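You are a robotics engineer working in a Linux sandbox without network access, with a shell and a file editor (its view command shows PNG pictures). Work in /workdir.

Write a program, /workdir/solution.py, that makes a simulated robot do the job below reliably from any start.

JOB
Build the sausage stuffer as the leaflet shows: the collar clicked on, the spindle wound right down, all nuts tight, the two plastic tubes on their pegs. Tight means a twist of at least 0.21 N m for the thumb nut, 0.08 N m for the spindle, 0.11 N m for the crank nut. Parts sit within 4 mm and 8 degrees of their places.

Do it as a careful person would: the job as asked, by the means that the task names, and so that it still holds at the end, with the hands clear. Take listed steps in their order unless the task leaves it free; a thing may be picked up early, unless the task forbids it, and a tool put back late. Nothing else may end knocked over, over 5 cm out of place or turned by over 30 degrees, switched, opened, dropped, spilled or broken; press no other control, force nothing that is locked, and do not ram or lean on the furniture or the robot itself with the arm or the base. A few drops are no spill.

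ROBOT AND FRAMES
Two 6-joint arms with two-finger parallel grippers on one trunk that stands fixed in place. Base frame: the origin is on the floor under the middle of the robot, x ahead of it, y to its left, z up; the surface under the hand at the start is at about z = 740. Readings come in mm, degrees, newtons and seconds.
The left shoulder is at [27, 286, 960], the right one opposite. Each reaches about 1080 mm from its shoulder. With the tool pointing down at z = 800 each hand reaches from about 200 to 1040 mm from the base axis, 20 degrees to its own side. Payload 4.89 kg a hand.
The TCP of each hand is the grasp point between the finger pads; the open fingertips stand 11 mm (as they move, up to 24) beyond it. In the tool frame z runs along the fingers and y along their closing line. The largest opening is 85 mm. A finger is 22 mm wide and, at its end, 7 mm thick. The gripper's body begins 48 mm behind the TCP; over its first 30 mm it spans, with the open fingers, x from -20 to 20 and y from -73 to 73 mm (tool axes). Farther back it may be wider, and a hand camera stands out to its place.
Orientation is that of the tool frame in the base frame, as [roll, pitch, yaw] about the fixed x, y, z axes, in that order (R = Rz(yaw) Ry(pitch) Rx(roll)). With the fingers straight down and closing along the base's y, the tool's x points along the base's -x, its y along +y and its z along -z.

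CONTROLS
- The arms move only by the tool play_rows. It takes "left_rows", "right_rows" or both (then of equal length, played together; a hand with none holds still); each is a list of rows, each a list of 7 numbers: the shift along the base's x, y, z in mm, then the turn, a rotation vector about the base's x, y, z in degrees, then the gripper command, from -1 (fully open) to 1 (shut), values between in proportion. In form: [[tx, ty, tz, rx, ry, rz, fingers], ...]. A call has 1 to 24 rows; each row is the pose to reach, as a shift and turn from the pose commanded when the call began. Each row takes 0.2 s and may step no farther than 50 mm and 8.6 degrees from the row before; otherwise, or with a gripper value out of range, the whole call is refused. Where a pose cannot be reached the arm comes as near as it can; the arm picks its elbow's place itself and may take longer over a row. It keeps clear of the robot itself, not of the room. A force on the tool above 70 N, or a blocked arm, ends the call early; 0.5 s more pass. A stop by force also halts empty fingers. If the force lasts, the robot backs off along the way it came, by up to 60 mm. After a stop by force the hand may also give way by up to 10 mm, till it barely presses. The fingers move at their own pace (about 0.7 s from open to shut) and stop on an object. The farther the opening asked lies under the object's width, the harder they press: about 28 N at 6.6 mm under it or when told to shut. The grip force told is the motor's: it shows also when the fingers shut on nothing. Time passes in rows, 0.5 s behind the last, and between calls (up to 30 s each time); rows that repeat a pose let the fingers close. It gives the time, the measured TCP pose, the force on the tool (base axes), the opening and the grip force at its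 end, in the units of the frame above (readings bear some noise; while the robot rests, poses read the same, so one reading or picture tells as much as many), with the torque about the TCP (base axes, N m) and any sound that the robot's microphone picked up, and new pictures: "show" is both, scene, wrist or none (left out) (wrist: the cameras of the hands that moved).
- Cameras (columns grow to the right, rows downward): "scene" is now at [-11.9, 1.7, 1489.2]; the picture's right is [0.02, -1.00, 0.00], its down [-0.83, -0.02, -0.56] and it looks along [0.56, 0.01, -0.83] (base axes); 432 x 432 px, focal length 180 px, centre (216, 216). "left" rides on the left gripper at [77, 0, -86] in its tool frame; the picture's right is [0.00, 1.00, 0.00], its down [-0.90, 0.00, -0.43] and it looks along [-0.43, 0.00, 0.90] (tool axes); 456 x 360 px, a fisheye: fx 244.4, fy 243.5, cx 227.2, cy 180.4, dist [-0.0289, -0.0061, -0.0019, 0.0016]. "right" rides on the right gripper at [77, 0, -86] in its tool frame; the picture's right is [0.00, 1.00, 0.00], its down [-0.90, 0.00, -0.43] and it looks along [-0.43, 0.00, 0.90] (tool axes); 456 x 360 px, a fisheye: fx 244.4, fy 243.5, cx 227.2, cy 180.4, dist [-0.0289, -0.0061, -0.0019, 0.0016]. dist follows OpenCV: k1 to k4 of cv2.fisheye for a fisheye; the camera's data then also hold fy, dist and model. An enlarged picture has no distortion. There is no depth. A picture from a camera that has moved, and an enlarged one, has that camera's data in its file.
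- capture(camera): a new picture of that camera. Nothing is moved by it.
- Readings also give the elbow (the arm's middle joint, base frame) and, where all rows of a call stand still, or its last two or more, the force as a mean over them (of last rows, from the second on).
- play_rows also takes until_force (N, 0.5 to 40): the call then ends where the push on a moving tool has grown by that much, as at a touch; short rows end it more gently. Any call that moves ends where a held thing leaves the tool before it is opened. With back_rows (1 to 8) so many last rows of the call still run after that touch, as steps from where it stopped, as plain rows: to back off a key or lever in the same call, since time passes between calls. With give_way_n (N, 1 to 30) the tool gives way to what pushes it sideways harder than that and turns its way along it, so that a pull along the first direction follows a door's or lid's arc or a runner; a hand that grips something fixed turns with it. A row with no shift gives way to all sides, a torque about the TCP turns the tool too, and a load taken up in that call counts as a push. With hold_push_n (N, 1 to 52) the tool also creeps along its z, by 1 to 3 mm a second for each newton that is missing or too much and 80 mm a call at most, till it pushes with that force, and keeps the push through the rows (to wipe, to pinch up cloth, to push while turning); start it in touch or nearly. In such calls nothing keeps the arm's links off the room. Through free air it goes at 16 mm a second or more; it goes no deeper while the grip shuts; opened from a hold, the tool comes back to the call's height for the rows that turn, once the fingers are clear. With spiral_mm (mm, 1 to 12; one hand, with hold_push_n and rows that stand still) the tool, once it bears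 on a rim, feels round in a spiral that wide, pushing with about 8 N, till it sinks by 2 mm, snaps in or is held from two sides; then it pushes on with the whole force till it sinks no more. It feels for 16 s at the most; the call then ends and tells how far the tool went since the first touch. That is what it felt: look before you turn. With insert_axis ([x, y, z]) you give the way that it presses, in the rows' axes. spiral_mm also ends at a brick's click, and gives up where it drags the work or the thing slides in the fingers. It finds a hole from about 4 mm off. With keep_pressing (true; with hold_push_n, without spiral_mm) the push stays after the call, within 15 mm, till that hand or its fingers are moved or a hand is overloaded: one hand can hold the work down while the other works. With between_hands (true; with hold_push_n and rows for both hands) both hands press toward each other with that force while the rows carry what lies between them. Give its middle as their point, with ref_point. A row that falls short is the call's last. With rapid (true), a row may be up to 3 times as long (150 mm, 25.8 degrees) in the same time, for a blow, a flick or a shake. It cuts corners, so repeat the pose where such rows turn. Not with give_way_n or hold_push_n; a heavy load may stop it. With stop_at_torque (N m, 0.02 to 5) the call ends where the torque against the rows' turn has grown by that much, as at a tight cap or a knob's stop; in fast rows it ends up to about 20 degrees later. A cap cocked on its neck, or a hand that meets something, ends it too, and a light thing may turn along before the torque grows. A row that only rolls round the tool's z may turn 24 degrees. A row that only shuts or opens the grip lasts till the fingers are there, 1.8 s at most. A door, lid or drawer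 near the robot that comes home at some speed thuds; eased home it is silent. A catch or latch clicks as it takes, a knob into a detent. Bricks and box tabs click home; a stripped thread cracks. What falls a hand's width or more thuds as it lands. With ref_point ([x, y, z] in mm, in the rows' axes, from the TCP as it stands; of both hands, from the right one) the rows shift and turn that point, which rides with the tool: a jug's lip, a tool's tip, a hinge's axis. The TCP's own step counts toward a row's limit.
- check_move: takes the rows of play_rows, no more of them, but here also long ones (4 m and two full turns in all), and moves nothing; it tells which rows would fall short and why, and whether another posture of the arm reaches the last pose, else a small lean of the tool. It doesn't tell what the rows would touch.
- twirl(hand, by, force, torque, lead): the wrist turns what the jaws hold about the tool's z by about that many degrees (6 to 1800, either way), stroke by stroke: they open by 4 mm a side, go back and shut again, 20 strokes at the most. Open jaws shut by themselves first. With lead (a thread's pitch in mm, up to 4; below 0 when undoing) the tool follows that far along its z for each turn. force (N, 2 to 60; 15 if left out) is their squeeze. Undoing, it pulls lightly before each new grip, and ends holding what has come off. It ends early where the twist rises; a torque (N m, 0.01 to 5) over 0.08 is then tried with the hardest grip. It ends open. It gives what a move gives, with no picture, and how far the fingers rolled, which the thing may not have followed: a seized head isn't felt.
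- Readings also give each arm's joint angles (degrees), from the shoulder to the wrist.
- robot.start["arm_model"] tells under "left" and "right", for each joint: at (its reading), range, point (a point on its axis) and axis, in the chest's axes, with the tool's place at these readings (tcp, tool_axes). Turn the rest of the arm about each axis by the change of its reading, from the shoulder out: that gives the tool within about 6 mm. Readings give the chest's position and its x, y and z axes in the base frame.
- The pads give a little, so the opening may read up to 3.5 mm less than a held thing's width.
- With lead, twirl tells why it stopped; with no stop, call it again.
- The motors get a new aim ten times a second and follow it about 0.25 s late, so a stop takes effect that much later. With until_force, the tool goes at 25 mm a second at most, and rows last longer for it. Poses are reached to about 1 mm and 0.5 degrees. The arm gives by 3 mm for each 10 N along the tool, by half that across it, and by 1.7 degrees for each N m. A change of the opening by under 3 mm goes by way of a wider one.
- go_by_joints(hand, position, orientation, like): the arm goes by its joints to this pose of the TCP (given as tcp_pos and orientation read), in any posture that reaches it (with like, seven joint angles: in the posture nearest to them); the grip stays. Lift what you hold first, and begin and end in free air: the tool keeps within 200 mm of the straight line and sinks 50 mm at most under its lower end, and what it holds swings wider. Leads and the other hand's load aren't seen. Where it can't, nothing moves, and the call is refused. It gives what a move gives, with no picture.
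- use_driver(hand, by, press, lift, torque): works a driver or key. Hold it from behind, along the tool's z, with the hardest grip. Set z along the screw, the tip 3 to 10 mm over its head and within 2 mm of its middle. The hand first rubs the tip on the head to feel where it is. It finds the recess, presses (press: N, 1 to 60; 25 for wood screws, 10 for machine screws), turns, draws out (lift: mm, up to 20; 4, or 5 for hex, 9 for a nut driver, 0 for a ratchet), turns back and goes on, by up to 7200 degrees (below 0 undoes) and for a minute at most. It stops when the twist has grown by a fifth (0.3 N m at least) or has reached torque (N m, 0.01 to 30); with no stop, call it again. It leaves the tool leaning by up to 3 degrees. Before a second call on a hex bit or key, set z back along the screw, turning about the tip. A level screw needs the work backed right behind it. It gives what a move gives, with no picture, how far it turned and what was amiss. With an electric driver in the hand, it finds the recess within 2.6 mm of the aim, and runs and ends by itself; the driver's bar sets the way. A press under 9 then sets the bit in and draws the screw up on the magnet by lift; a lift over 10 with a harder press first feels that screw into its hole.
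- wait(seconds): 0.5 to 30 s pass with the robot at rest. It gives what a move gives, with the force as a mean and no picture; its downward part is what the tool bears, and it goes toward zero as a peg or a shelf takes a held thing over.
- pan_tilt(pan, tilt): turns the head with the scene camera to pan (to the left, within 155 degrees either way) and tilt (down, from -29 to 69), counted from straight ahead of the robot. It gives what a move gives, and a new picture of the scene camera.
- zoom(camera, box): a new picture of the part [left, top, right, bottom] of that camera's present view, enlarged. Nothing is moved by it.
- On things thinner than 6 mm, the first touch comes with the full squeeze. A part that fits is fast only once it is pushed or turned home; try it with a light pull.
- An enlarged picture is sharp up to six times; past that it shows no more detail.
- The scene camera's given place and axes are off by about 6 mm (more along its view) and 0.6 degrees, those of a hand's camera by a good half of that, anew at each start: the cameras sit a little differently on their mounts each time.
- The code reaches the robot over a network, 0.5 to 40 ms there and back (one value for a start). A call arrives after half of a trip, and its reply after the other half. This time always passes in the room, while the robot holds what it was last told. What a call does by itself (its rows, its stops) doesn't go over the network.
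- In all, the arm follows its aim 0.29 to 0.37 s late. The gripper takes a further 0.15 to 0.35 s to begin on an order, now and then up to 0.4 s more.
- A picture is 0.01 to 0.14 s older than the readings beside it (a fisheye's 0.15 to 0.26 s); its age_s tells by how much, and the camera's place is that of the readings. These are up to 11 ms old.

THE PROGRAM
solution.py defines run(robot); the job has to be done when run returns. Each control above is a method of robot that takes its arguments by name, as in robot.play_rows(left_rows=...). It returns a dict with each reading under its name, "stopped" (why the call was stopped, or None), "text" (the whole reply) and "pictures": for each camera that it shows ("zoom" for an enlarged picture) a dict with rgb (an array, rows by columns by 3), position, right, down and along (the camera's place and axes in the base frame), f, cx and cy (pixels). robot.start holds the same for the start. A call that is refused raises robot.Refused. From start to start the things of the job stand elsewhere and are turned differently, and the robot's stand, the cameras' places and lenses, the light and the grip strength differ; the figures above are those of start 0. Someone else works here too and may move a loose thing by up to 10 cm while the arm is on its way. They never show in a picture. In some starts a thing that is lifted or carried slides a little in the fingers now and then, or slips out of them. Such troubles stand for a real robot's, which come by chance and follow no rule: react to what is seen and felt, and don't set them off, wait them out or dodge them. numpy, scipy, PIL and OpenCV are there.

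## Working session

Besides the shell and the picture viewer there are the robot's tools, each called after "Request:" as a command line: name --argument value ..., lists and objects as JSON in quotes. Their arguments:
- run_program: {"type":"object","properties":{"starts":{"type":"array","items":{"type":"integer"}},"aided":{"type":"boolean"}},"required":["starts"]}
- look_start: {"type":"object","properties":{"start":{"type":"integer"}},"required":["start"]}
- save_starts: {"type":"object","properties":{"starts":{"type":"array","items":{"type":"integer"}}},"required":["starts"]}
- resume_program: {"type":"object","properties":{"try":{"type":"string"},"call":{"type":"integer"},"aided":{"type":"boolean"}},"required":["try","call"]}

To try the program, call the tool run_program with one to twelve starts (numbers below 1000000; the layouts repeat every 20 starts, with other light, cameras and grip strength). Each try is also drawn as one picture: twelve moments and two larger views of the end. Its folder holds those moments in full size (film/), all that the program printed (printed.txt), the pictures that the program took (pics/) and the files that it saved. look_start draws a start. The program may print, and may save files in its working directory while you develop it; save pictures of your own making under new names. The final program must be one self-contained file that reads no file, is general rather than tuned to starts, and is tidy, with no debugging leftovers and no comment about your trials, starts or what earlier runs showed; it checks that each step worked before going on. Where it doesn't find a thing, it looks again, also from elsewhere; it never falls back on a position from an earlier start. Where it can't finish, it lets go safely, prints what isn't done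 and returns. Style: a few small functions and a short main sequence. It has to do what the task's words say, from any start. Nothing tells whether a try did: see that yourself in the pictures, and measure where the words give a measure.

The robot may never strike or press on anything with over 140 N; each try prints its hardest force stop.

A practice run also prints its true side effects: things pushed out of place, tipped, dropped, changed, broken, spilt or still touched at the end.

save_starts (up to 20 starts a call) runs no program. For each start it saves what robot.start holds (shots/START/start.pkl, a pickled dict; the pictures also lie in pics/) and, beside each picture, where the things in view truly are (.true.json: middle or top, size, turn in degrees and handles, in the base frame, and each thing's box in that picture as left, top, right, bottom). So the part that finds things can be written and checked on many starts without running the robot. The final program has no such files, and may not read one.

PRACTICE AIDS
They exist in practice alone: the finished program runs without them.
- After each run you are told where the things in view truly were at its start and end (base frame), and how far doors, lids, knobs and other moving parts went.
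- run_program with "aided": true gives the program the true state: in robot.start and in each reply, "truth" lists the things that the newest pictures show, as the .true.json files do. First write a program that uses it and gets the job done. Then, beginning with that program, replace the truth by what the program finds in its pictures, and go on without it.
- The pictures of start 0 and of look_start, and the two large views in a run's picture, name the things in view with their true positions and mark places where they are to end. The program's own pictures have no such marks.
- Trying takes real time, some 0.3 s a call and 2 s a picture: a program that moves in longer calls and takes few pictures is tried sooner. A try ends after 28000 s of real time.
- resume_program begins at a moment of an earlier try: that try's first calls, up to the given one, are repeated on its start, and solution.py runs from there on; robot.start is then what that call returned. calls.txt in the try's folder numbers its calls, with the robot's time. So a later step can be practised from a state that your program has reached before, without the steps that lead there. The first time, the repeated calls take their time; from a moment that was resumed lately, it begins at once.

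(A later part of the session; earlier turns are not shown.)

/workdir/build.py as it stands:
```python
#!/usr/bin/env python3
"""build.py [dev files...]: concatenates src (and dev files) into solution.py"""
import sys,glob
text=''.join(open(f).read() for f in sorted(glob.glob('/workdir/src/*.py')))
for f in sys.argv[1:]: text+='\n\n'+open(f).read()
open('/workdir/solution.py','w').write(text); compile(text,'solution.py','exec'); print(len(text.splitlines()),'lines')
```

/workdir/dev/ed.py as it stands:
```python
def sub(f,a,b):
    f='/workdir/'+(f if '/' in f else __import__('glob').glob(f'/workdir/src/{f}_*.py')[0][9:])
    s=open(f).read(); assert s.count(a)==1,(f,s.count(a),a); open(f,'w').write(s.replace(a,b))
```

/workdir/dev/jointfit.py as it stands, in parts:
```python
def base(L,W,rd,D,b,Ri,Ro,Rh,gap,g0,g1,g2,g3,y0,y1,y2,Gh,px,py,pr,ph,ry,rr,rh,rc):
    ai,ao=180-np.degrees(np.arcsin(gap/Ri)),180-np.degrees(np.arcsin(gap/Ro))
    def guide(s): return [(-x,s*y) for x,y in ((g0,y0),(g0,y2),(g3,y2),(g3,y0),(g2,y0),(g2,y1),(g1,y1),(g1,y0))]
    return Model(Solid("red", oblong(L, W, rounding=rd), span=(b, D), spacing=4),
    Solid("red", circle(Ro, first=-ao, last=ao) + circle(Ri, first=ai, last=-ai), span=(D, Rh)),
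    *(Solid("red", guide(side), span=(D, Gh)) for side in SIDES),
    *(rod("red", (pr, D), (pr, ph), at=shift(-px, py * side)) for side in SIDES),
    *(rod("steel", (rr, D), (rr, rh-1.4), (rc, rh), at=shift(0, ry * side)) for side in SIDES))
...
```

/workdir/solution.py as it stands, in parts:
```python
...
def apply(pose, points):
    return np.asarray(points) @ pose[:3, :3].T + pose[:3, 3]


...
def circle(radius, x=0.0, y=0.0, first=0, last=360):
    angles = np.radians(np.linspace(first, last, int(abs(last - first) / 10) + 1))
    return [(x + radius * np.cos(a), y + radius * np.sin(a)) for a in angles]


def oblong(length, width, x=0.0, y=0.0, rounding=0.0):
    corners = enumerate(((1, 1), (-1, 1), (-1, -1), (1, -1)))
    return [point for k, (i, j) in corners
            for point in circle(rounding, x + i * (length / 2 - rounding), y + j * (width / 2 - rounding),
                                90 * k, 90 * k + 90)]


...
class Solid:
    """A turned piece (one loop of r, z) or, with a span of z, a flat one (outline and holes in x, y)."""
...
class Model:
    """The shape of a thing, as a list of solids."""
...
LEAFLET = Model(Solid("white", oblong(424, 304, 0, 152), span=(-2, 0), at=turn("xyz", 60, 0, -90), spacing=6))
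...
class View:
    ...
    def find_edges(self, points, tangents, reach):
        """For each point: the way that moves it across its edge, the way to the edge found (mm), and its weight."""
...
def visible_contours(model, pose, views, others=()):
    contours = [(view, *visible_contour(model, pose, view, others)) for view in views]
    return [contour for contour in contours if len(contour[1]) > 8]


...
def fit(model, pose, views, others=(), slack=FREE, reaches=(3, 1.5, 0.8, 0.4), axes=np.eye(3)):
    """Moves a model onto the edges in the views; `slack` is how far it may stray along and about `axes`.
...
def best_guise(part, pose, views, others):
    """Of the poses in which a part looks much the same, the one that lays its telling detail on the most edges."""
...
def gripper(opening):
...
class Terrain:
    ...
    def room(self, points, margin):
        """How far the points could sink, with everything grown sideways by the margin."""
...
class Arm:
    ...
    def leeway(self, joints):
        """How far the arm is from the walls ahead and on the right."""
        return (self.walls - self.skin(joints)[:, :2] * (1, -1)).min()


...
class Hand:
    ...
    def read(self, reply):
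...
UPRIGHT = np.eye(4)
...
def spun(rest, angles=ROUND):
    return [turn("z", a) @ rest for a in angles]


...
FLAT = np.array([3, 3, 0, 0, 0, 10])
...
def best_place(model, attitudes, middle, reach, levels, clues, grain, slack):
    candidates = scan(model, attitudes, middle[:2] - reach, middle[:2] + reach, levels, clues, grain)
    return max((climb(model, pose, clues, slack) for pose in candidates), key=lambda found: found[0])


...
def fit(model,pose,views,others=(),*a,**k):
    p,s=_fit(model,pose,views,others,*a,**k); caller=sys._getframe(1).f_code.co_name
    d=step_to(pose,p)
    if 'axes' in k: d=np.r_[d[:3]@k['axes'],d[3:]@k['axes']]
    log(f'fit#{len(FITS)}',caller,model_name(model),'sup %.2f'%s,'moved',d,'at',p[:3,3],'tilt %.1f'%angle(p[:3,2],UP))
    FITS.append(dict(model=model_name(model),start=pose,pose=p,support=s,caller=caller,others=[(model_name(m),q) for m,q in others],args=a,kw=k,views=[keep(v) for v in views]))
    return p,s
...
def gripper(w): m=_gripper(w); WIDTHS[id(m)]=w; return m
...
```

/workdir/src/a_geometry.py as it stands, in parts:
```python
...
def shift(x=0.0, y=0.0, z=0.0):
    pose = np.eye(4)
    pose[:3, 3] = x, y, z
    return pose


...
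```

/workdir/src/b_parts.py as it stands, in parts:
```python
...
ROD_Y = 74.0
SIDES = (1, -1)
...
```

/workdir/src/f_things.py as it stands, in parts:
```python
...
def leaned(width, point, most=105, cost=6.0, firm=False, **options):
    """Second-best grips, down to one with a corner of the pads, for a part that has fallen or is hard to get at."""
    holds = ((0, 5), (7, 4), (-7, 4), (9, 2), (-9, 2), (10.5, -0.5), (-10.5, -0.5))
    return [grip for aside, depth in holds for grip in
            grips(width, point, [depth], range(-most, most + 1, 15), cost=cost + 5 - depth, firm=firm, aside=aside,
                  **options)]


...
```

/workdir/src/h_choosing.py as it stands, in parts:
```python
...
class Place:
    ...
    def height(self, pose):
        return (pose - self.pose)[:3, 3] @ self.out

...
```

```bash
cd /workdir; python3 - <<'EOF'
import sys; sys.path.insert(0,'dev')
from ed import sub
sub('i','''    return aside < 3.5 and tilt < 6 + part.sag and abs(seat.height(part.pose) - 1) < 3''',
'''    return aside < 4 and tilt < 8 + part.sag and -3 < seat.height(part.pose) < 4 + part.sag / 4''')
sub('f','''    sag: float = 0.0                # how far it may tilt until the next part holds it''',
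'''    sag: float = 0.0                # how much more it may tilt until its nut presses it flat''')
sub('f','''entry=11.6, sag=7,''','''entry=11.6, sag=6,''')
sub('f','''               seat=shift(0, ROD_Y * side, 153), entry=18.5, drop=3.5,
               grips=grips(21, (0, 0, 2.9), (4.9, 1.4)) + leaned(21, (0, 0, 1.5), 30)) for side in SIDES),''',
'''               seat=shift(0, ROD_Y * side, 153), entry=18.5, drop=3.5, sag=6,
               grips=grips(21, (0, 0, 2.9), [4.9]) + grips(21, (0, 0, 2.9), [1.4], cost=5)
               + leaned(21, (0, 0, 1.5), 30, cost=8)) for side in SIDES),''')
EOF
cat src/a_geometry.py
```

```text
"""Builds the sausage stuffer of the leaflet.

Every part is known as a small solid model. The head camera finds the parts, the hand cameras
fit the models' edges to measure them on the table, in the fingers and in place, and each
grip and each insertion is chosen for its clearance and checked by touch and by sight.
"""
import bisect
import contextlib
import dataclasses
import functools
import heapq
import itertools
import math

import cv2
import numpy as np
from scipy.spatial import KDTree
from scipy.spatial.transform import Rotation

inv, norm = np.linalg.inv, np.linalg.norm


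# ---------------------------------------------------------------- poses

def shift(x=0.0, y=0.0, z=0.0):
    pose = np.eye(4)
    pose[:3, 3] = x, y, z
    return pose


def pose_of(position, axes):
    pose = shift(*position)
    pose[:3, :3] = axes
    return pose


def turn(order, *degrees):
    angles = degrees if len(order) > 1 else degrees[0]
    return pose_of((0, 0, 0), Rotation.from_euler(order, angles, degrees=True).as_matrix())


def apply(pose, points):
    return np.asarray(points) @ pose[:3, :3].T + pose[:3, 3]


def unit(vectors):
    return vectors / (norm(vectors, axis=-1, keepdims=True) + 1e-12)


def nudged(pose, step):
    """The pose shifted by step[:3] and turned about its origin by the rotation vector step[3:]."""
    return pose_of(pose[:3, 3] + step[:3], cv2.Rodrigues(np.radians(step[3:]))[0] @ pose[:3, :3])


def step_to(start, end):
    rotation = Rotation.from_matrix(end[:3, :3] @ start[:3, :3].T)
    return np.r_[end[:3, 3] - start[:3, 3], rotation.as_rotvec(degrees=True)]


def angle(a, b):
    return np.degrees(np.arccos(np.clip(unit(np.asarray(a, float)) @ unit(np.asarray(b, float)), -1, 1)))


def heading(vector):
    return np.degrees(np.arctan2(vector[1], vector[0]))


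def best_first(options, *costs):
    """The options with their summed costs, cheapest first; a cost is asked only while the option may be the best."""
    heap = [(0.0, 0.0, 0, k) for k in range(len(options))]
    while heap:
        _, total, asked, k = heapq.heappop(heap)
        if asked == len(costs):
            yield options[k], total
        elif (cost := costs[asked](*options[k])) < np.inf:
            heapq.heappush(heap, (total + cost - 0.3 * asked, total + cost, asked + 1, k))


UP = np.array([0.0, 0.0, 1.0])
DOWN = turn("y", 180)


# ---------------------------------------------------------------- solids

def circle(radius, x=0.0, y=0.0, first=0, last=360):
    angles = np.radians(np.linspace(first, last, int(abs(last - first) / 10) + 1))
    return [(x + radius * np.cos(a), y + radius * np.sin(a)) for a in angles]


def oblong(length, width, x=0.0, y=0.0, rounding=0.0):
    corners = enumerate(((1, 1), (-1, 1), (-1, -1), (1, -1)))
    return [point for k, (i, j) in corners
            for point in circle(rounding, x + i * (length / 2 - rounding), y + j * (width / 2 - rounding),
                                90 * k, 90 * k + 90)]


def trace(loop, spacing):
    """Evenly spaced points round a closed outline, and its direction at each."""
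    closed = np.vstack([loop, loop[:1]])
    sides = np.diff(closed, axis=0)
    ends = np.r_[0, np.cumsum(norm(sides, axis=1))]
    count = max(int(ends[-1] / spacing), 8)
    along = (np.arange(count) + 0.5) * ends[-1] / count
    side = np.searchsorted(ends, along) - 1
    return closed[side] + unit(sides[side]) * (along - ends[side])[:, None], unit(sides[side])


def corners(loop):
    before, after = unit(loop - np.roll(loop, 1, 0)), unit(np.roll(loop, -1, 0) - loop)
    return loop[(before * after).sum(1) < 0.9]


def at_height(flat, z):
    return np.column_stack([flat, np.broadcast_to(z, len(flat))])


class Solid:
    """A turned piece (one loop of r, z) or, with a span of z, a flat one (outline and holes in x, y)."""
    GRAIN = 4

    def __init__(self, colour, *loops, span=None, at=np.eye(4), spacing=2.0):
        loops = [np.array(loop, float) for loop in loops]
        self.loops = [loop[norm(loop - np.roll(loop, 1, 0), axis=1) > 1e-6] for loop in loops]
        self.colour, self.span, self.at, self.spacing = colour, span, at, spacing
        low, high = self.loops[0].min(0), self.loops[0].max(0)
        if span:
            self.box = np.array([[*low, span[0]], [*high, span[1]]])
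        else:
            self.box = np.array([[-high[0], -high[0], low[1]], [high[0], high[0], high[1]]])
        self.origin = low - 1
        section = np.zeros(((high - low + 2) * self.GRAIN).astype(int)[::-1], np.uint8)
        cv2.fillPoly(section, [np.rint((loop - self.origin) * self.GRAIN).astype(int) for loop in self.loops], 1)
        self.section = cv2.erode(section, np.ones((5, 5), np.uint8)) > 0
        self.edges, self.tangents, self.skin = self._flat() if span else self._turned()

    def _flat(self):
        edges, tangents, skin = [], [], []
        levels = np.linspace(*self.span, int((self.span[1] - self.span[0]) / self.spacing) + 2)
        for loop in self.loops:
            points, directions = trace(loop, self.spacing)
            edges += [at_height(points, z) for z in self.span]
            tangents += [at_height(directions, 0)] * 2
            skin += [at_height(points, z) for z in levels]
            for z in levels[1:-1]:
                edges.append(at_height(corners(loop), z))
                tangents.append(np.tile(UP, (len(edges[-1]), 1)))
        stride = int(self.spacing * self.GRAIN)
        face = np.argwhere(self.section[::stride, ::stride])[:, ::-1] * stride / self.GRAIN + self.origin
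        return np.vstack(edges), np.vstack(tangents), np.vstack(skin + [at_height(face, z) for z in self.span])

    def _turned(self):
        def ring(r, z):
            angles = np.linspace(0, 2 * np.pi, int(2 * np.pi * r / self.spacing) + 6, endpoint=False)
            return at_height(r * np.column_stack([np.cos(angles), np.sin(angles)]), z)

        points, directions = trace(self.loops[0], self.spacing)
        wall = (np.abs(directions[:, 1]) > 0.3) & (points[:, 0] > 0)
        self.wall = points[wall], directions[wall]
        edges = np.vstack([ring(r, z) for r, z in corners(self.loops[0]) if r > 0])
        return edges, unit(np.cross(UP, edges)), np.vstack([ring(r, z) for r, z in points if r > 0])

    def contour(self, eye):
        """Points and directions of the creases and, on a turned piece, of the outline seen from the eye."""
        points, tangents = [self.edges], [self.tangents]
        if not self.span:
            eye = apply(inv(self.at), eye)
            (r, z), (dr, dz) = self.wall[0].T, self.wall[1].T
            cosine = (r + (eye[2] - z) * dr / dz) / (np.hypot(*eye[:2]) + 1e-9)
            seen = np.abs(cosine) < 0.95
            for side in (1, -1):
                angles = np.arctan2(eye[1], eye[0]) + side * np.arccos(cosine[seen])
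                outward = np.column_stack([np.cos(angles), np.sin(angles)])
                points.append(at_height(outward * r[seen, None], z[seen]))
                tangents.append(at_height(outward * dr[seen, None], dz[seen]))
        return apply(self.at, np.vstack(points)), np.vstack(tangents) @ self.at[:3, :3].T

    def hides(self, points, eye):
        """Which of the points this piece hides from the eye."""
        starts = apply(inv(self.at), points)
        rays = unit(apply(inv(self.at), eye) - starts) + 1e-9
        crossings = (self.box[:, None] + np.array([0.4, -0.4])[:, None, None] - starts) / rays
        near, far = np.maximum(crossings.min(0).max(1), 0.8), crossings.max(0).min(1)
        hit = far > near
        if hit.any():
            fractions = np.linspace(0, 1, int((far - near)[hit].max() / 1.2) + 2)
            along = near[hit, None] + (far - near)[hit, None] * fractions
            x, y, z = starts[hit].T[:, :, None] + along * rays[hit].T[:, :, None]
            u, v = (x, y) if self.span else (np.maximum(np.hypot(x, y), 0.8), z)
            column = ((u - self.origin[0]) * self.GRAIN + 0.5).astype(int).clip(0, self.section.shape[1] - 1)
            row = ((v - self.origin[1]) * self.GRAIN + 0.5).astype(int).clip(0, self.section.shape[0] - 1)
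            hit[hit] = self.section[row, column].any(1)
        return hit


class Model:
    """The shape of a thing, as a list of solids."""

    def __init__(self, *solids):
        self.solids = solids
        self.skin = np.vstack([apply(solid.at, solid.skin) for solid in solids])
        self.colours = np.concatenate([[solid.colour] * len(solid.skin) for solid in solids])
        self.middle = (self.skin.min(0) + self.skin.max(0)) / 2
        self.radius = norm(self.skin - self.middle, axis=1).max()

    def hides(self, pose, points, eye):
        points, eye = apply(inv(pose), points), apply(inv(pose), eye)
        hidden = np.zeros(len(points), bool)
        in_line = norm(np.cross(unit(eye - points), self.middle - points), axis=1) < self.radius + 2
        for solid in self.solids:
            asked = in_line & ~hidden
            if asked.any():
                hidden[asked] = solid.hides(points[asked], eye)
        return hidden

    def contour(self, pose, eye):
        pieces = [solid.contour(apply(inv(pose), eye)) for solid in self.solids]
        points, tangents = (np.vstack(column) for column in zip(*pieces))
        return apply(pose, points), tangents @ pose[:3, :3].T


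def rod(colour, *profile, **options):
    """A turned piece without a bore."""
    return Solid(colour, [(0, profile[0][1]), *profile, (0, profile[-1][1])], **options)


def sleeve(colour, inner, outer, bottom, top, **options):
    return Solid(colour, [(inner, bottom), (outer, bottom), (outer, top), (inner, top)], **options)


def block(colour, length, width, x, y, bottom, top, **options):
    return Solid(colour, oblong(length, width, x, y), span=(bottom, top), **options)
```

```bash
cd /workdir; cat src/c_vision.py src/d_finding.py; awk 'length>120{print FILENAME": "FNR": "length}' src/*.py
```

```text
# ---------------------------------------------------------------- measuring in pictures

def camera_pose(picture):
    axes = np.column_stack([picture["right"], picture["down"], picture["along"]])
    return pose_of(picture["position"], Rotation.from_matrix(axes).as_matrix())


class View:
    """An undistorted picture with its camera. `screens` are shapes that may stand in its way."""

    def __init__(self, picture, error=np.zeros(7), screens=()):
        self.picture, self.rgb, self.screens = picture, picture["rgb"], list(screens)
        self.centre = np.array([picture["cx"], picture["cy"]]) - 0.25
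        self.correct(error)
        smooth = cv2.GaussianBlur(np.log(self.rgb.astype(np.float32) + 50), (0, 0), 0.8)
        self.slopes = [cv2.Sobel(smooth, cv2.CV_32F, *order, scale=1 / 8) for order in ((1, 0), (0, 1))]

    def correct(self, error):
        """Allows for the camera's error: a shift, a turn and a change of focal length in percent."""
        self.pose = camera_pose(self.picture) @ nudged(np.eye(4), error[:6])
        self.eye, self.f = self.pose[:3, 3], self.picture["f"] * (1 + error[6] / 100)

    def project(self, points):
        local = (points - self.eye) @ self.pose[:3, :3]
        return self.centre + self.f * local[..., :2] / np.maximum(local[..., 2:], 1)

    def frames(self, pixels):
        return ((pixels > 3) & (pixels < np.array(self.rgb.shape[1::-1]) - 4)).all(-1)

    def shows(self, points, shapes):
        """Which points lie in the picture and are hidden by none of the (model, pose) shapes."""
        seen = self.frames(self.project(points))
        for model, pose in [*shapes, *self.screens]:
            if seen.any():
                seen[seen] = ~model.hides(pose, points[seen], self.eye)
        return seen

    def covered(self, shapes):
        """Which pixels the shapes cover."""
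        covered = np.zeros(self.rgb.shape[:2], bool)
        for solid, pose in ((solid, pose) for model, pose in shapes for solid in model.solids):
            points = apply(pose @ solid.at, solid.skin)
            pixels = self.project(points)
            framed = self.frames(pixels)
            if framed.any():
                dots = np.zeros(covered.shape, np.uint8)
                dots[tuple(np.rint(pixels[framed, ::-1]).astype(int).T)] = 1
                grain = solid.spacing * self.f / np.median(norm(points[framed] - self.eye, axis=1))
                covered |= cv2.dilate(dots, np.ones((2 * int(0.7 * grain) + 3,) * 2, np.uint8)) > 0
        return covered

    def normals(self, points, tangents):
        along = unit(self.project(points + 0.1 * tangents) - self.project(points))
        return np.stack([-along[..., 1], along[..., 0]], -1)

    def edge_strength(self, pixels, normals):
        """How strongly the picture changes across, and not along, lines with these normals."""
        gx, gy = (cv2.remap(slope, pixels.astype(np.float32), None, cv2.INTER_LINEAR) for slope in self.slopes)
        nx, ny = normals[:, None, None, 0], normals[:, None, None, 1]
        return np.maximum(norm(gx * nx + gy * ny, axis=-1) - norm(gy * nx - gx * ny, axis=-1), 0)

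    def find_edges(self, points, tangents, reach):
        """For each point: the way that moves it across its edge, the way to the edge found (mm), and its weight."""
        pixels, normals = self.project(points), self.normals(points, tangents)
        local = (points - self.eye) @ self.pose[:3, :3]
        scale = local[:, 2] / self.f
        reach = max(reach / scale.mean(), 1.2)
        offsets = np.arange(-int(2.2 * reach) - 2, int(2.2 * reach) + 3)
        strength = self.edge_strength(pixels[:, None] + offsets[:, None] * normals[:, None], normals)
        before, here, after = strength[:, :-2], strength[:, 1:-1], strength[:, 2:]
        merit = np.where((here > before) & (here >= after), here ** 2 / (here ** 2 + EDGE ** 2), 0)
        best = np.arange(len(points)), (merit * np.exp(-0.5 * (offsets[1:-1] / reach) ** 2)).argmax(1)
        fraction = 0.5 * (before - after)[best] / np.minimum((before - 2 * here + after)[best], -1e-9)
        gap = offsets[1:-1][best[1]] + fraction.clip(-0.5, 0.5)
        across = at_height(normals, -(normals * local[:, :2]).sum(1) / local[:, 2]) @ self.pose[:3, :3].T
        return across, gap * scale, merit[best] / (1 + (gap / reach) ** 2) ** 2


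EDGE = 0.014
FREE = np.array([30, 30, 30, 30, 30, 30.0])
LEVEL = np.array([30, 30, 30, 0.01, 0.01, 30.0])


def visible_contour(model, pose, view, others=(), most=600):
    """The model's edge points that the view shows, in the model's own frame."""
    points, tangents = model.contour(pose, view.eye)
    chosen = np.flatnonzero(view.frames(view.project(points)))
    chosen = chosen[::len(chosen) // (2 * most) + 1]
    chosen = chosen[view.shows(points[chosen], [(model, pose), *others])]
    return apply(inv(pose), points[chosen]), tangents[chosen] @ pose[:3, :3]


def visible_contours(model, pose, views, others=()):
    contours = [(view, *visible_contour(model, pose, view, others)) for view in views]
    return [contour for contour in contours if len(contour[1]) > 8]


def lever(points, across, pivot):
    """How a small shift (mm) and turn about the pivot (degrees) move the points across their edges."""
    return np.hstack([across, np.radians(np.cross(points - pivot, across))])


def fit(model, pose, views, others=(), slack=FREE, reaches=(3, 1.5, 0.8, 0.4), axes=np.eye(3)):
    """Moves a model onto the edges in the views; `slack` is how far it may stray along and about `axes`.

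    Returns its pose and the share of its edges that were found.
    """
    start, support = pose, 0.0
    both = np.kron(np.eye(2), axes)
    stiffness = both @ np.diag(1 / slack ** 2) @ both.T
    for reach in reaches:
        contours = visible_contours(model, pose, views, others)
        for _ in range(3 if contours else 0):
            matrix, pull, weights = stiffness.copy(), stiffness @ step_to(pose, start), []
            for view, points, tangents in contours:
                points = apply(pose, points)
                across, gap, weight = view.find_edges(points, tangents @ pose[:3, :3].T, reach)
                rows = lever(points, across, pose[:3, 3])
                matrix += rows.T * weight @ rows / reach ** 2
                pull += rows.T @ (weight * gap) / reach ** 2
                weights.append(weight)
            pose = nudged(pose, np.linalg.solve(matrix + 0.02 * np.eye(6) / reach ** 2, pull))
            support = np.concatenate(weights).mean()
    return pose, support


def calibrate(model, pose, views, slack=LEVEL):
    """Fits a thing's pose together with the error of the camera that took the views. Returns both."""
    start, error = pose, np.zeros(7)
    stiffness = 10 * np.diag(1 / np.r_[slack, 3, 3, 6, 0.4, 0.4, 0.4, 0.3] ** 2)
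    for reach in (8, 5, 3, 2, 1, 0.7, 0.5):
        contours = visible_contours(model, pose, views)
        for _ in range(4):
            matrix, pull = stiffness.copy(), stiffness @ np.r_[step_to(pose, start), -error]
            for view, points, tangents in contours:
                points = apply(pose, points)
                across, gap, weight = view.find_edges(points, tangents @ pose[:3, :3].T, reach)
                local, sideways = apply(inv(view.pose), points), across @ view.pose[:3, :3]
                rows = np.column_stack([lever(points, across, pose[:3, 3]), -lever(local, sideways, 0),
                                        (local * sideways)[:, :2].sum(1) / 100])
                matrix += rows.T * weight @ rows / reach ** 2
                pull += rows.T @ (weight * gap) / reach ** 2
            step = np.linalg.solve(matrix, pull)
            pose, error = nudged(pose, step[:6]), error + step[6:]
            for view in views:
                view.correct(error)
    return pose, error


# ---------------------------------------------------------------- finding things

MATERIALS = {  # mean and spread of brightness, redness and yellowness, against the table's white
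    "white": ((-0.1, 0.02, 0.03), (0.28, 0.05, 0.06)), "wood": ((-0.4, 0.2, 0.32), (0.25, 0.05, 0.07)),
    "red": ((-0.85, 0.75, 0.1), (0.4, 0.25, 0.13)), "brass": ((-0.6, 0.3, 0.75), (0.5, 0.15, 0.2)),
    "blue": ((-0.75, -0.3, -0.35), (0.35, 0.14, 0.14)), "black": ((-1.35, 0.1, 0.12), (0.38, 0.12, 0.15)),
    "steel": ((-0.45, 0.07, 0.09), (0.45, 0.1, 0.14))}
DIRECTIONS = 8


def edge_clues(view):
    """For each direction, how much each pixel looks like a sharp edge that runs that way."""
    (gx, gy), edges = view.slopes, []
    for way in np.arange(DIRECTIONS) * np.pi / DIRECTIONS:
        nx, ny = np.float32([np.cos(way), np.sin(way)])
        across, along = (np.sqrt(cv2.transform(slope * slope, np.ones((1, 3))))
                         for slope in (gx * nx + gy * ny, gy * nx - gx * ny))
        strength = np.maximum(across - along, 0)
        sharp = np.maximum(strength - 0.9 * cv2.GaussianBlur(strength, (0, 0), 2), 0) ** 2
        edges.append(cv2.GaussianBlur(sharp / (sharp + SHARP ** 2), (0, 0), 0.9))
    return 4 * (np.array(edges) - 0.5 * np.mean(edges, 0) - 0.12)


def colour_clues(rgb, white, bare):
    """For each material, how much more each pixel looks like it than like its surroundings."""
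    def tones(picture):
        r, g, b = np.log((picture + np.float32(8)) / np.float32(white + 8)).transpose(2, 0, 1)
        return (r + g + b) / 3, r - g, g - b

    def likeness(mean, spread):
        return (1 + sum(((t - m) / s) ** 2 for t, m, s in zip(tone, mean, spread)) / 8) ** -5 / np.prod(spread)

    tone = tones(cv2.GaussianBlur(rgb, (0, 0), 0.7))
    around = cv2.resize(cv2.medianBlur(cv2.resize(rgb, None, fx=0.2, fy=0.2), 21), rgb.shape[1::-1])
    odds = {name: likeness(*material) for name, material in MATERIALS.items()}
    odds["steel"] = 0.7 * odds["steel"] + 0.25 * odds["white"] + 0.05 * odds["wood"]
    usual = (0.4 * likeness(tones(around), (0.25, 0.05, 0.06)) + 0.5 * np.where(bare, odds["white"], odds["wood"])
             + 0.04 * sum(odds.values()))
    return 0.5 * np.log(np.array(list(odds.values())) / usual).clip(-2, 2).astype("f")


SHARP = 0.007


class Clues:
    """What speaks for and against an edge of each direction, and for each material, in each pixel of a view."""

    def __init__(self, view, white, grounds=(), shapes=()):
        self.view = view
        self.maps = np.concatenate([edge_clues(view), colour_clues(view.rgb, white, ~view.covered(grounds))])
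        self.maps[:, [0, -1]] = self.maps[:, :, [0, -1]] = 0
        self.explain([*view.screens, *shapes])
        for ground in grounds:
            self.explain_edges(*ground)

    def explain(self, shapes):
        """Blanks what known things cover."""
        self.maps[:, self.view.covered(shapes)] = 0

    def explain_edges(self, model, pose):
        """Blanks the edges of a known thing on which others may stand."""
        points, tangents = visible_contour(model, pose, self.view, most=3000)
        points, tangents = apply(pose, points), tangents @ pose[:3, :3].T
        ends = np.rint(np.stack([self.view.project(points + way * tangents) for way in (-2, 2)], 1)).astype("i")
        directions = self.directions(points, tangents)
        for way, edges in enumerate(self.maps[:DIRECTIONS]):
            near = list(ends[(directions - way + 1) % DIRECTIONS < 3])
            edges[(cv2.polylines(np.zeros(edges.shape, np.uint8), near, False, 1, 3) > 0) & (edges > 0)] = 0

    def directions(self, points, tangents):
        normals = self.view.normals(points, tangents)
        return np.rint(np.arctan2(normals[:, 1], normals[:, 0]) / np.pi * DIRECTIONS).astype(int) % DIRECTIONS

    def rate(self, model, poses, count):
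        """How well the model fits the picture at each of some poses that are much alike."""
        view, typical = self.view, poses[len(poses) // 2]
        sight = unit(apply(inv(typical), view.eye) - model.middle)
        points, tangents, materials = sketch(model, tuple(np.rint(4 * sight)), count)
        directions = self.directions(apply(typical, points[:len(tangents)]), tangents @ typical[:3, :3].T)
        shares = np.bincount(directions)[directions] ** -0.6
        weights = np.r_[shares / shares.sum(), np.full(len(materials), 1 / len(materials))].astype("f")
        lens = np.array([[view.f, 0, view.centre[0] + 0.5], [0, view.f, view.centre[1] + 0.5], [0, 0, 1]])
        matrices = (lens @ inv(view.pose)[:3] @ poses).astype("f").transpose(1, 0, 2)
        u, v, depth = matrices @ at_height(points, 1).T.astype("f")
        height, width = self.maps.shape[1:]
        column, row = (u / depth).clip(0, width - 1).astype("i"), (v / depth).clip(0, height - 1).astype("i")
        return self.maps.take((np.r_[directions, materials] * height + row) * width + column) @ weights


@functools.cache
def sketch(model, sight, count):
    """Some edge points with their directions and some surface points with their materials, seen from one side."""
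    sight = unit(np.array(sight))
    eye = model.middle + 500 * sight

    def spread_out(points):
        chosen = np.random.default_rng(0).permutation(len(points))[:600]
        chosen = chosen[~model.hides(np.eye(4), points[chosen], eye)]
        cells = np.rint(np.cross(points[chosen], sight) / (1 + model.radius / 20))
        return chosen[np.sort(np.unique(cells, axis=0, return_index=True)[1])]

    points, tangents = model.contour(np.eye(4), eye)
    edge, skin = spread_out(points)[:count], spread_out(model.skin)[:count // 2]
    materials = [DIRECTIONS + list(MATERIALS).index(colour) for colour in model.colours[skin]]
    return np.vstack([points[edge], model.skin[skin]]), tangents[edge], materials


def rate(model, poses, clues, count=120):
    return sum(clue.rate(model, poses, count) for clue in clues) / len(clues)


def coloured(model, pose, views, others, white):
    """Whether the views show the model's colours where it would be; steel mirrors anything and doesn't count."""
    votes, dyed = [0], np.flatnonzero(model.colours != "steel")
    for view in views if len(dyed) else ():
        chosen = dyed[::len(dyed) // 600 + 1]
        chosen = chosen[view.shows(apply(pose, model.skin[chosen]), [(model, pose), *others])]
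        columns, rows = np.rint(view.project(apply(pose, model.skin[chosen]))).astype(int).T
        materials = [list(MATERIALS).index(colour) for colour in model.colours[chosen]]
        votes += list(colour_clues(view.rgb, white, True)[materials, rows, columns])
    return np.mean(votes) > -0.75


def resting(model, attitude):
    """The pose of a model in this attitude with its middle over the origin and its lowest point at its level."""
    return shift(*-apply(attitude, model.middle)[:2], -apply(attitude, model.skin)[:, 2].min()) @ attitude


def scan(model, attitudes, low, high, levels, clues, grain=4, count=8):
    """The best places between two corners for a model that stands on one of the levels in one of the attitudes."""
    found = []
    tiles = [np.array_split(np.arange(a, b, grain), int((b - a) / 170) + 1) for a, b in zip(low, high)]
    for attitude in attitudes:
        rest = resting(model, attitude)
        for xs, ys in itertools.product(*tiles):
            places = np.stack(np.meshgrid(xs, ys, levels), -1).reshape(-1, 3)
            poses = np.tile(rest, (len(places), 1, 1))
            poses[:, :3, 3] += places
            likely = np.sort(np.argsort(rate(model, poses, clues, 14))[-len(poses) // 25:])
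            poses, places = poses[likely], places[likely]
            scores = rate(model, poses, clues)
            for _ in range(2):
                best = scores.argmax()
                found.append((scores[best], poses[best].copy()))
                scores[np.abs(places - places[best]).max(1) < 17] = -9
    kept = []
    for _, pose in sorted(found, key=lambda entry: -entry[0]):
        if len(kept) < count and all(np.abs(apply(pose - other, model.skin[::50])).max() > 15 for other in kept):
            kept.append(pose)
    return kept


def climb(model, pose, clues, slack=np.array([3, 3, 3, 10, 10, 10])):
    """Improves a pose by trying ever smaller changes. Returns its score and the pose."""
    random = np.random.default_rng(0)
    slack = slack * np.repeat([1, min(1, 25 / model.radius)], 3)
    for size in (1, 1, 1, 0.7, 0.7, 0.5, 0.3, 0.2):
        steps = size * slack * random.normal(size=(201, 6))
        steps[100] = 0
        poses = np.tile(pose, (len(steps), 1, 1))
        poses[:, :3, :3] = Rotation.from_rotvec(steps[:, 3:], degrees=True).as_matrix() @ pose[:3, :3]
        poses[:, :3, 3] += steps[:, :3] + (pose - poses)[:, :3, :3] @ model.middle
        scores = rate(model, poses, clues)
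        pose = poses[scores.argmax()]
    return scores.max(), pose


def best_guise(part, pose, views, others):
    """Of the poses in which a part looks much the same, the one that lays its telling detail on the most edges."""
    def evidence(guise):
        return sum((view.find_edges(apply(guise, points), tangents @ guise[:3, :3].T, 1)[2] - 0.3).sum()
                   for view, points, tangents in visible_contours(part.detail, guise, views, [(part.model, guise), *others]))

    return max((pose @ change for change in part.guises), key=evidence)
src/b_parts.py: 47: 122
src/b_parts.py: 51: 122
src/d_finding.py: 174: 125
src/e_robot.py: 82: 124
src/g_bench.py: 106: 121
src/g_bench.py: 186: 122
src/h_choosing.py: 46: 123
src/i_work.py: 68: 123
```

```bash
cd /workdir; python3 - <<'EOF'
import sys; sys.path.insert(0,'dev')
from ed import sub
sub('b','''THUMB_NUT = Model(Solid("brass", [(4.75, 0), (7.6, 0), (7.6, 4.7), (14.7, 4.7), (14.7, 14.6), (4.75, 14.6)], spacing=1.5))''',
'''THUMB_NUT = Model(Solid("brass", [(4.75, 0), (7.6, 0), (7.6, 4.7), (14.7, 4.7), (14.7, 14.6), (4.75, 14.6)],
                        spacing=1.5))''')
sub('b','''CRANK = Model(Solid("red", circle(6.3, -7.5, 7, 86, 180) + circle(6.3, -7.5, -7, 180, 274) + circle(7, 62.5, -2.3, -86, 0)
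                    + circle(7, 62.5, 2.3, 0, 86), oblong(11.6, 11.6), span=(0, 11.5), spacing=1.5),''',
'''CRANK = Model(Solid("red", circle(6.3, -7.5, 7, 86, 180) + circle(6.3, -7.5, -7, 180, 274)
                    + circle(7, 62.5, -2.3, -86, 0) + circle(7, 62.5, 2.3, 0, 86),
                    oblong(11.6, 11.6), span=(0, 11.5), spacing=1.5),''')
sub('d','''        return sum((view.find_edges(apply(guise, points), tangents @ guise[:3, :3].T, 1)[2] - 0.3).sum()
                   for view, points, tangents in visible_contours(part.detail, guise, views, [(part.model, guise), *others]))''',
'''        contours = visible_contours(part.detail, guise, views, [(part.model, guise), *others])
        return sum((view.find_edges(apply(guise, points), tangents @ guise[:3, :3].T, 1)[2] - 0.3).sum()
                   for view, points, tangents in contours)''')
sub('e','''                return joints if (spare >= self.SPARE).all() and 25 < joints[5] < 155 and self.leeway(joints) > 12 else None''',
'''                at_ease = (spare >= self.SPARE).all() and 25 < joints[5] < 155
                return joints if at_ease and self.leeway(joints) > 12 else None''')
sub('g','''        _, self.leaflet.pose = best_place(LEAFLET, spun(UPRIGHT, range(-12, 13, 3)), self.base.pose[:3, 3] + (300, 0, 0),
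                                          (150, 250), [self.table], clues, 6, FLAT)''',
'''        behind = self.base.pose[:3, 3] + (300, 0, 0)
        _, self.leaflet.pose = best_place(LEAFLET, spun(UPRIGHT, range(-12, 13, 3)), behind, (150, 250), [self.table],
                                          clues, 6, FLAT)''')
sub('g','''            pose, support = fit(part.model, best_guise(part, pose, views, others), views, others, reaches=(1.5, 0.8, 0.4))''',
'''            guise = best_guise(part, pose, views, others)
            pose, support = fit(part.model, guise, views, others, reaches=(1.5, 0.8, 0.4))''')
sub('h','''    grid = list(itertools.product(np.arange(radius - 150, 150 - radius, 8), np.arange(radius - 130, 130 - radius, 8), [8]))''',
'''    grid = list(itertools.product(*(np.arange(radius - half, half - radius, 8) for half in (150, 130)), [8]))''')
sub('i','''            skin = gripper(round(grip.opening)).skin
            back = next((back for back in range(35, 200, 10) if whole.room(apply(tool @ shift(z=-back), skin), 5) > 8), 35)''',
'''            skin = apply(tool, gripper(round(grip.opening)).skin)
            back = next((back for back in range(35, 200, 10) if whole.room(skin - back * tool[:3, 2], 5) > 8), 35)''')
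EOF
awk 'length>120{print FILENAME": "FNR": "length}' src/*.py; python3 build.py; python3 - <<'EOF'
import ast,collections,builtins
src=open('/workdir/solution.py').read(); t=ast.parse(src)
names=collections.Counter()
for n in ast.walk(t):
    if isinstance(n,ast.Name) and isinstance(n.ctx,ast.Load): names[n.id]+=1
    if isinstance(n,ast.Attribute) and isinstance(n.ctx,ast.Load): names[n.attr]+=1
defs=set()
for n in ast.walk(t):
    if isinstance(n,(ast.FunctionDef,ast.ClassDef)): defs.add(n.name)
    if isinstance(n,ast.Name) and isinstance(n.ctx,ast.Store): defs.add(n.id)
    if isinstance(n,ast.Attribute) and isinstance(n.ctx,ast.Store): defs.add(n.attr)
    if isinstance(n,ast.arg): defs.add(n.arg)
    if isinstance(n,ast.alias): defs.add(n.asname or n.name)
print('unused',[d for d in defs if not names[d]])
print('undefined',{n.id for n in ast.walk(t) if isinstance(n,ast.Name) and n.id not in defs and not hasattr(builtins,n.id)})
print(len(src.splitlines()))
EOF
cat dev.py | head -30
```

```text
1784 lines
unused ['_', 'run', '__init__']
undefined {'trouble'}
1784
#!/usr/bin/env python3
"""dev.py [first=K] [last=K] [skip=(..)] [resume=RUN] [extra=file]: instrumented solution.py"""
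import sys,glob,pickle,base64,zlib
import numpy as np
from scipy.spatial.transform import Rotation
opt=dict(a.split('=') for a in sys.argv[1:]); resume=opt.pop('resume',None); extra=opt.pop('extra',None)
opt={k:eval(v) for k,v in opt.items()}
if resume:
    s=pickle.load(open(f'/workdir/runs/{resume}/snaps.pkl','rb'))[opt['first']]; st=s['start']; mount={}
    for n in ('left','right'):
        T=np.eye(4); T[:3,3]=st[n+'_tcp_pos']; T[:3,:3]=Rotation.from_euler('xyz',st[n+'_orientation'],degrees=True).as_matrix()
        p=st['pictures'][n]; C=np.eye(4); C[:3,3]=p['position']; C[:3,:3]=Rotation.from_matrix(np.column_stack([p['right'],p['down'],p['along']])).as_matrix()
        mount[n]=np.linalg.inv(T)@C
    opt.update(state=s['state'],arm_model=st['arm_model'],mount=mount,lens=st['pictures'],call=s['n']); print('resume at call',s['n'])
text=''.join(open(f).read() for f in sorted(glob.glob('/workdir/src/*.py')))
if extra: text+='\n\n'+open(extra).read()
text+=f'\n\nimport pickle,base64,zlib\nOPT=pickle.loads(zlib.decompress(base64.b64decode({base64.b64encode(zlib.compress(pickle.dumps(opt)))!r})))\n'+open('/workdir/dev/log.py').read()
open('/workdir/solution.py','w').write(text); compile(text,'solution.py','exec'); print(len(text.splitlines()),'lines')
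```

```bash
cd /workdir; python3 dev.py
```

```text
1906 lines
```

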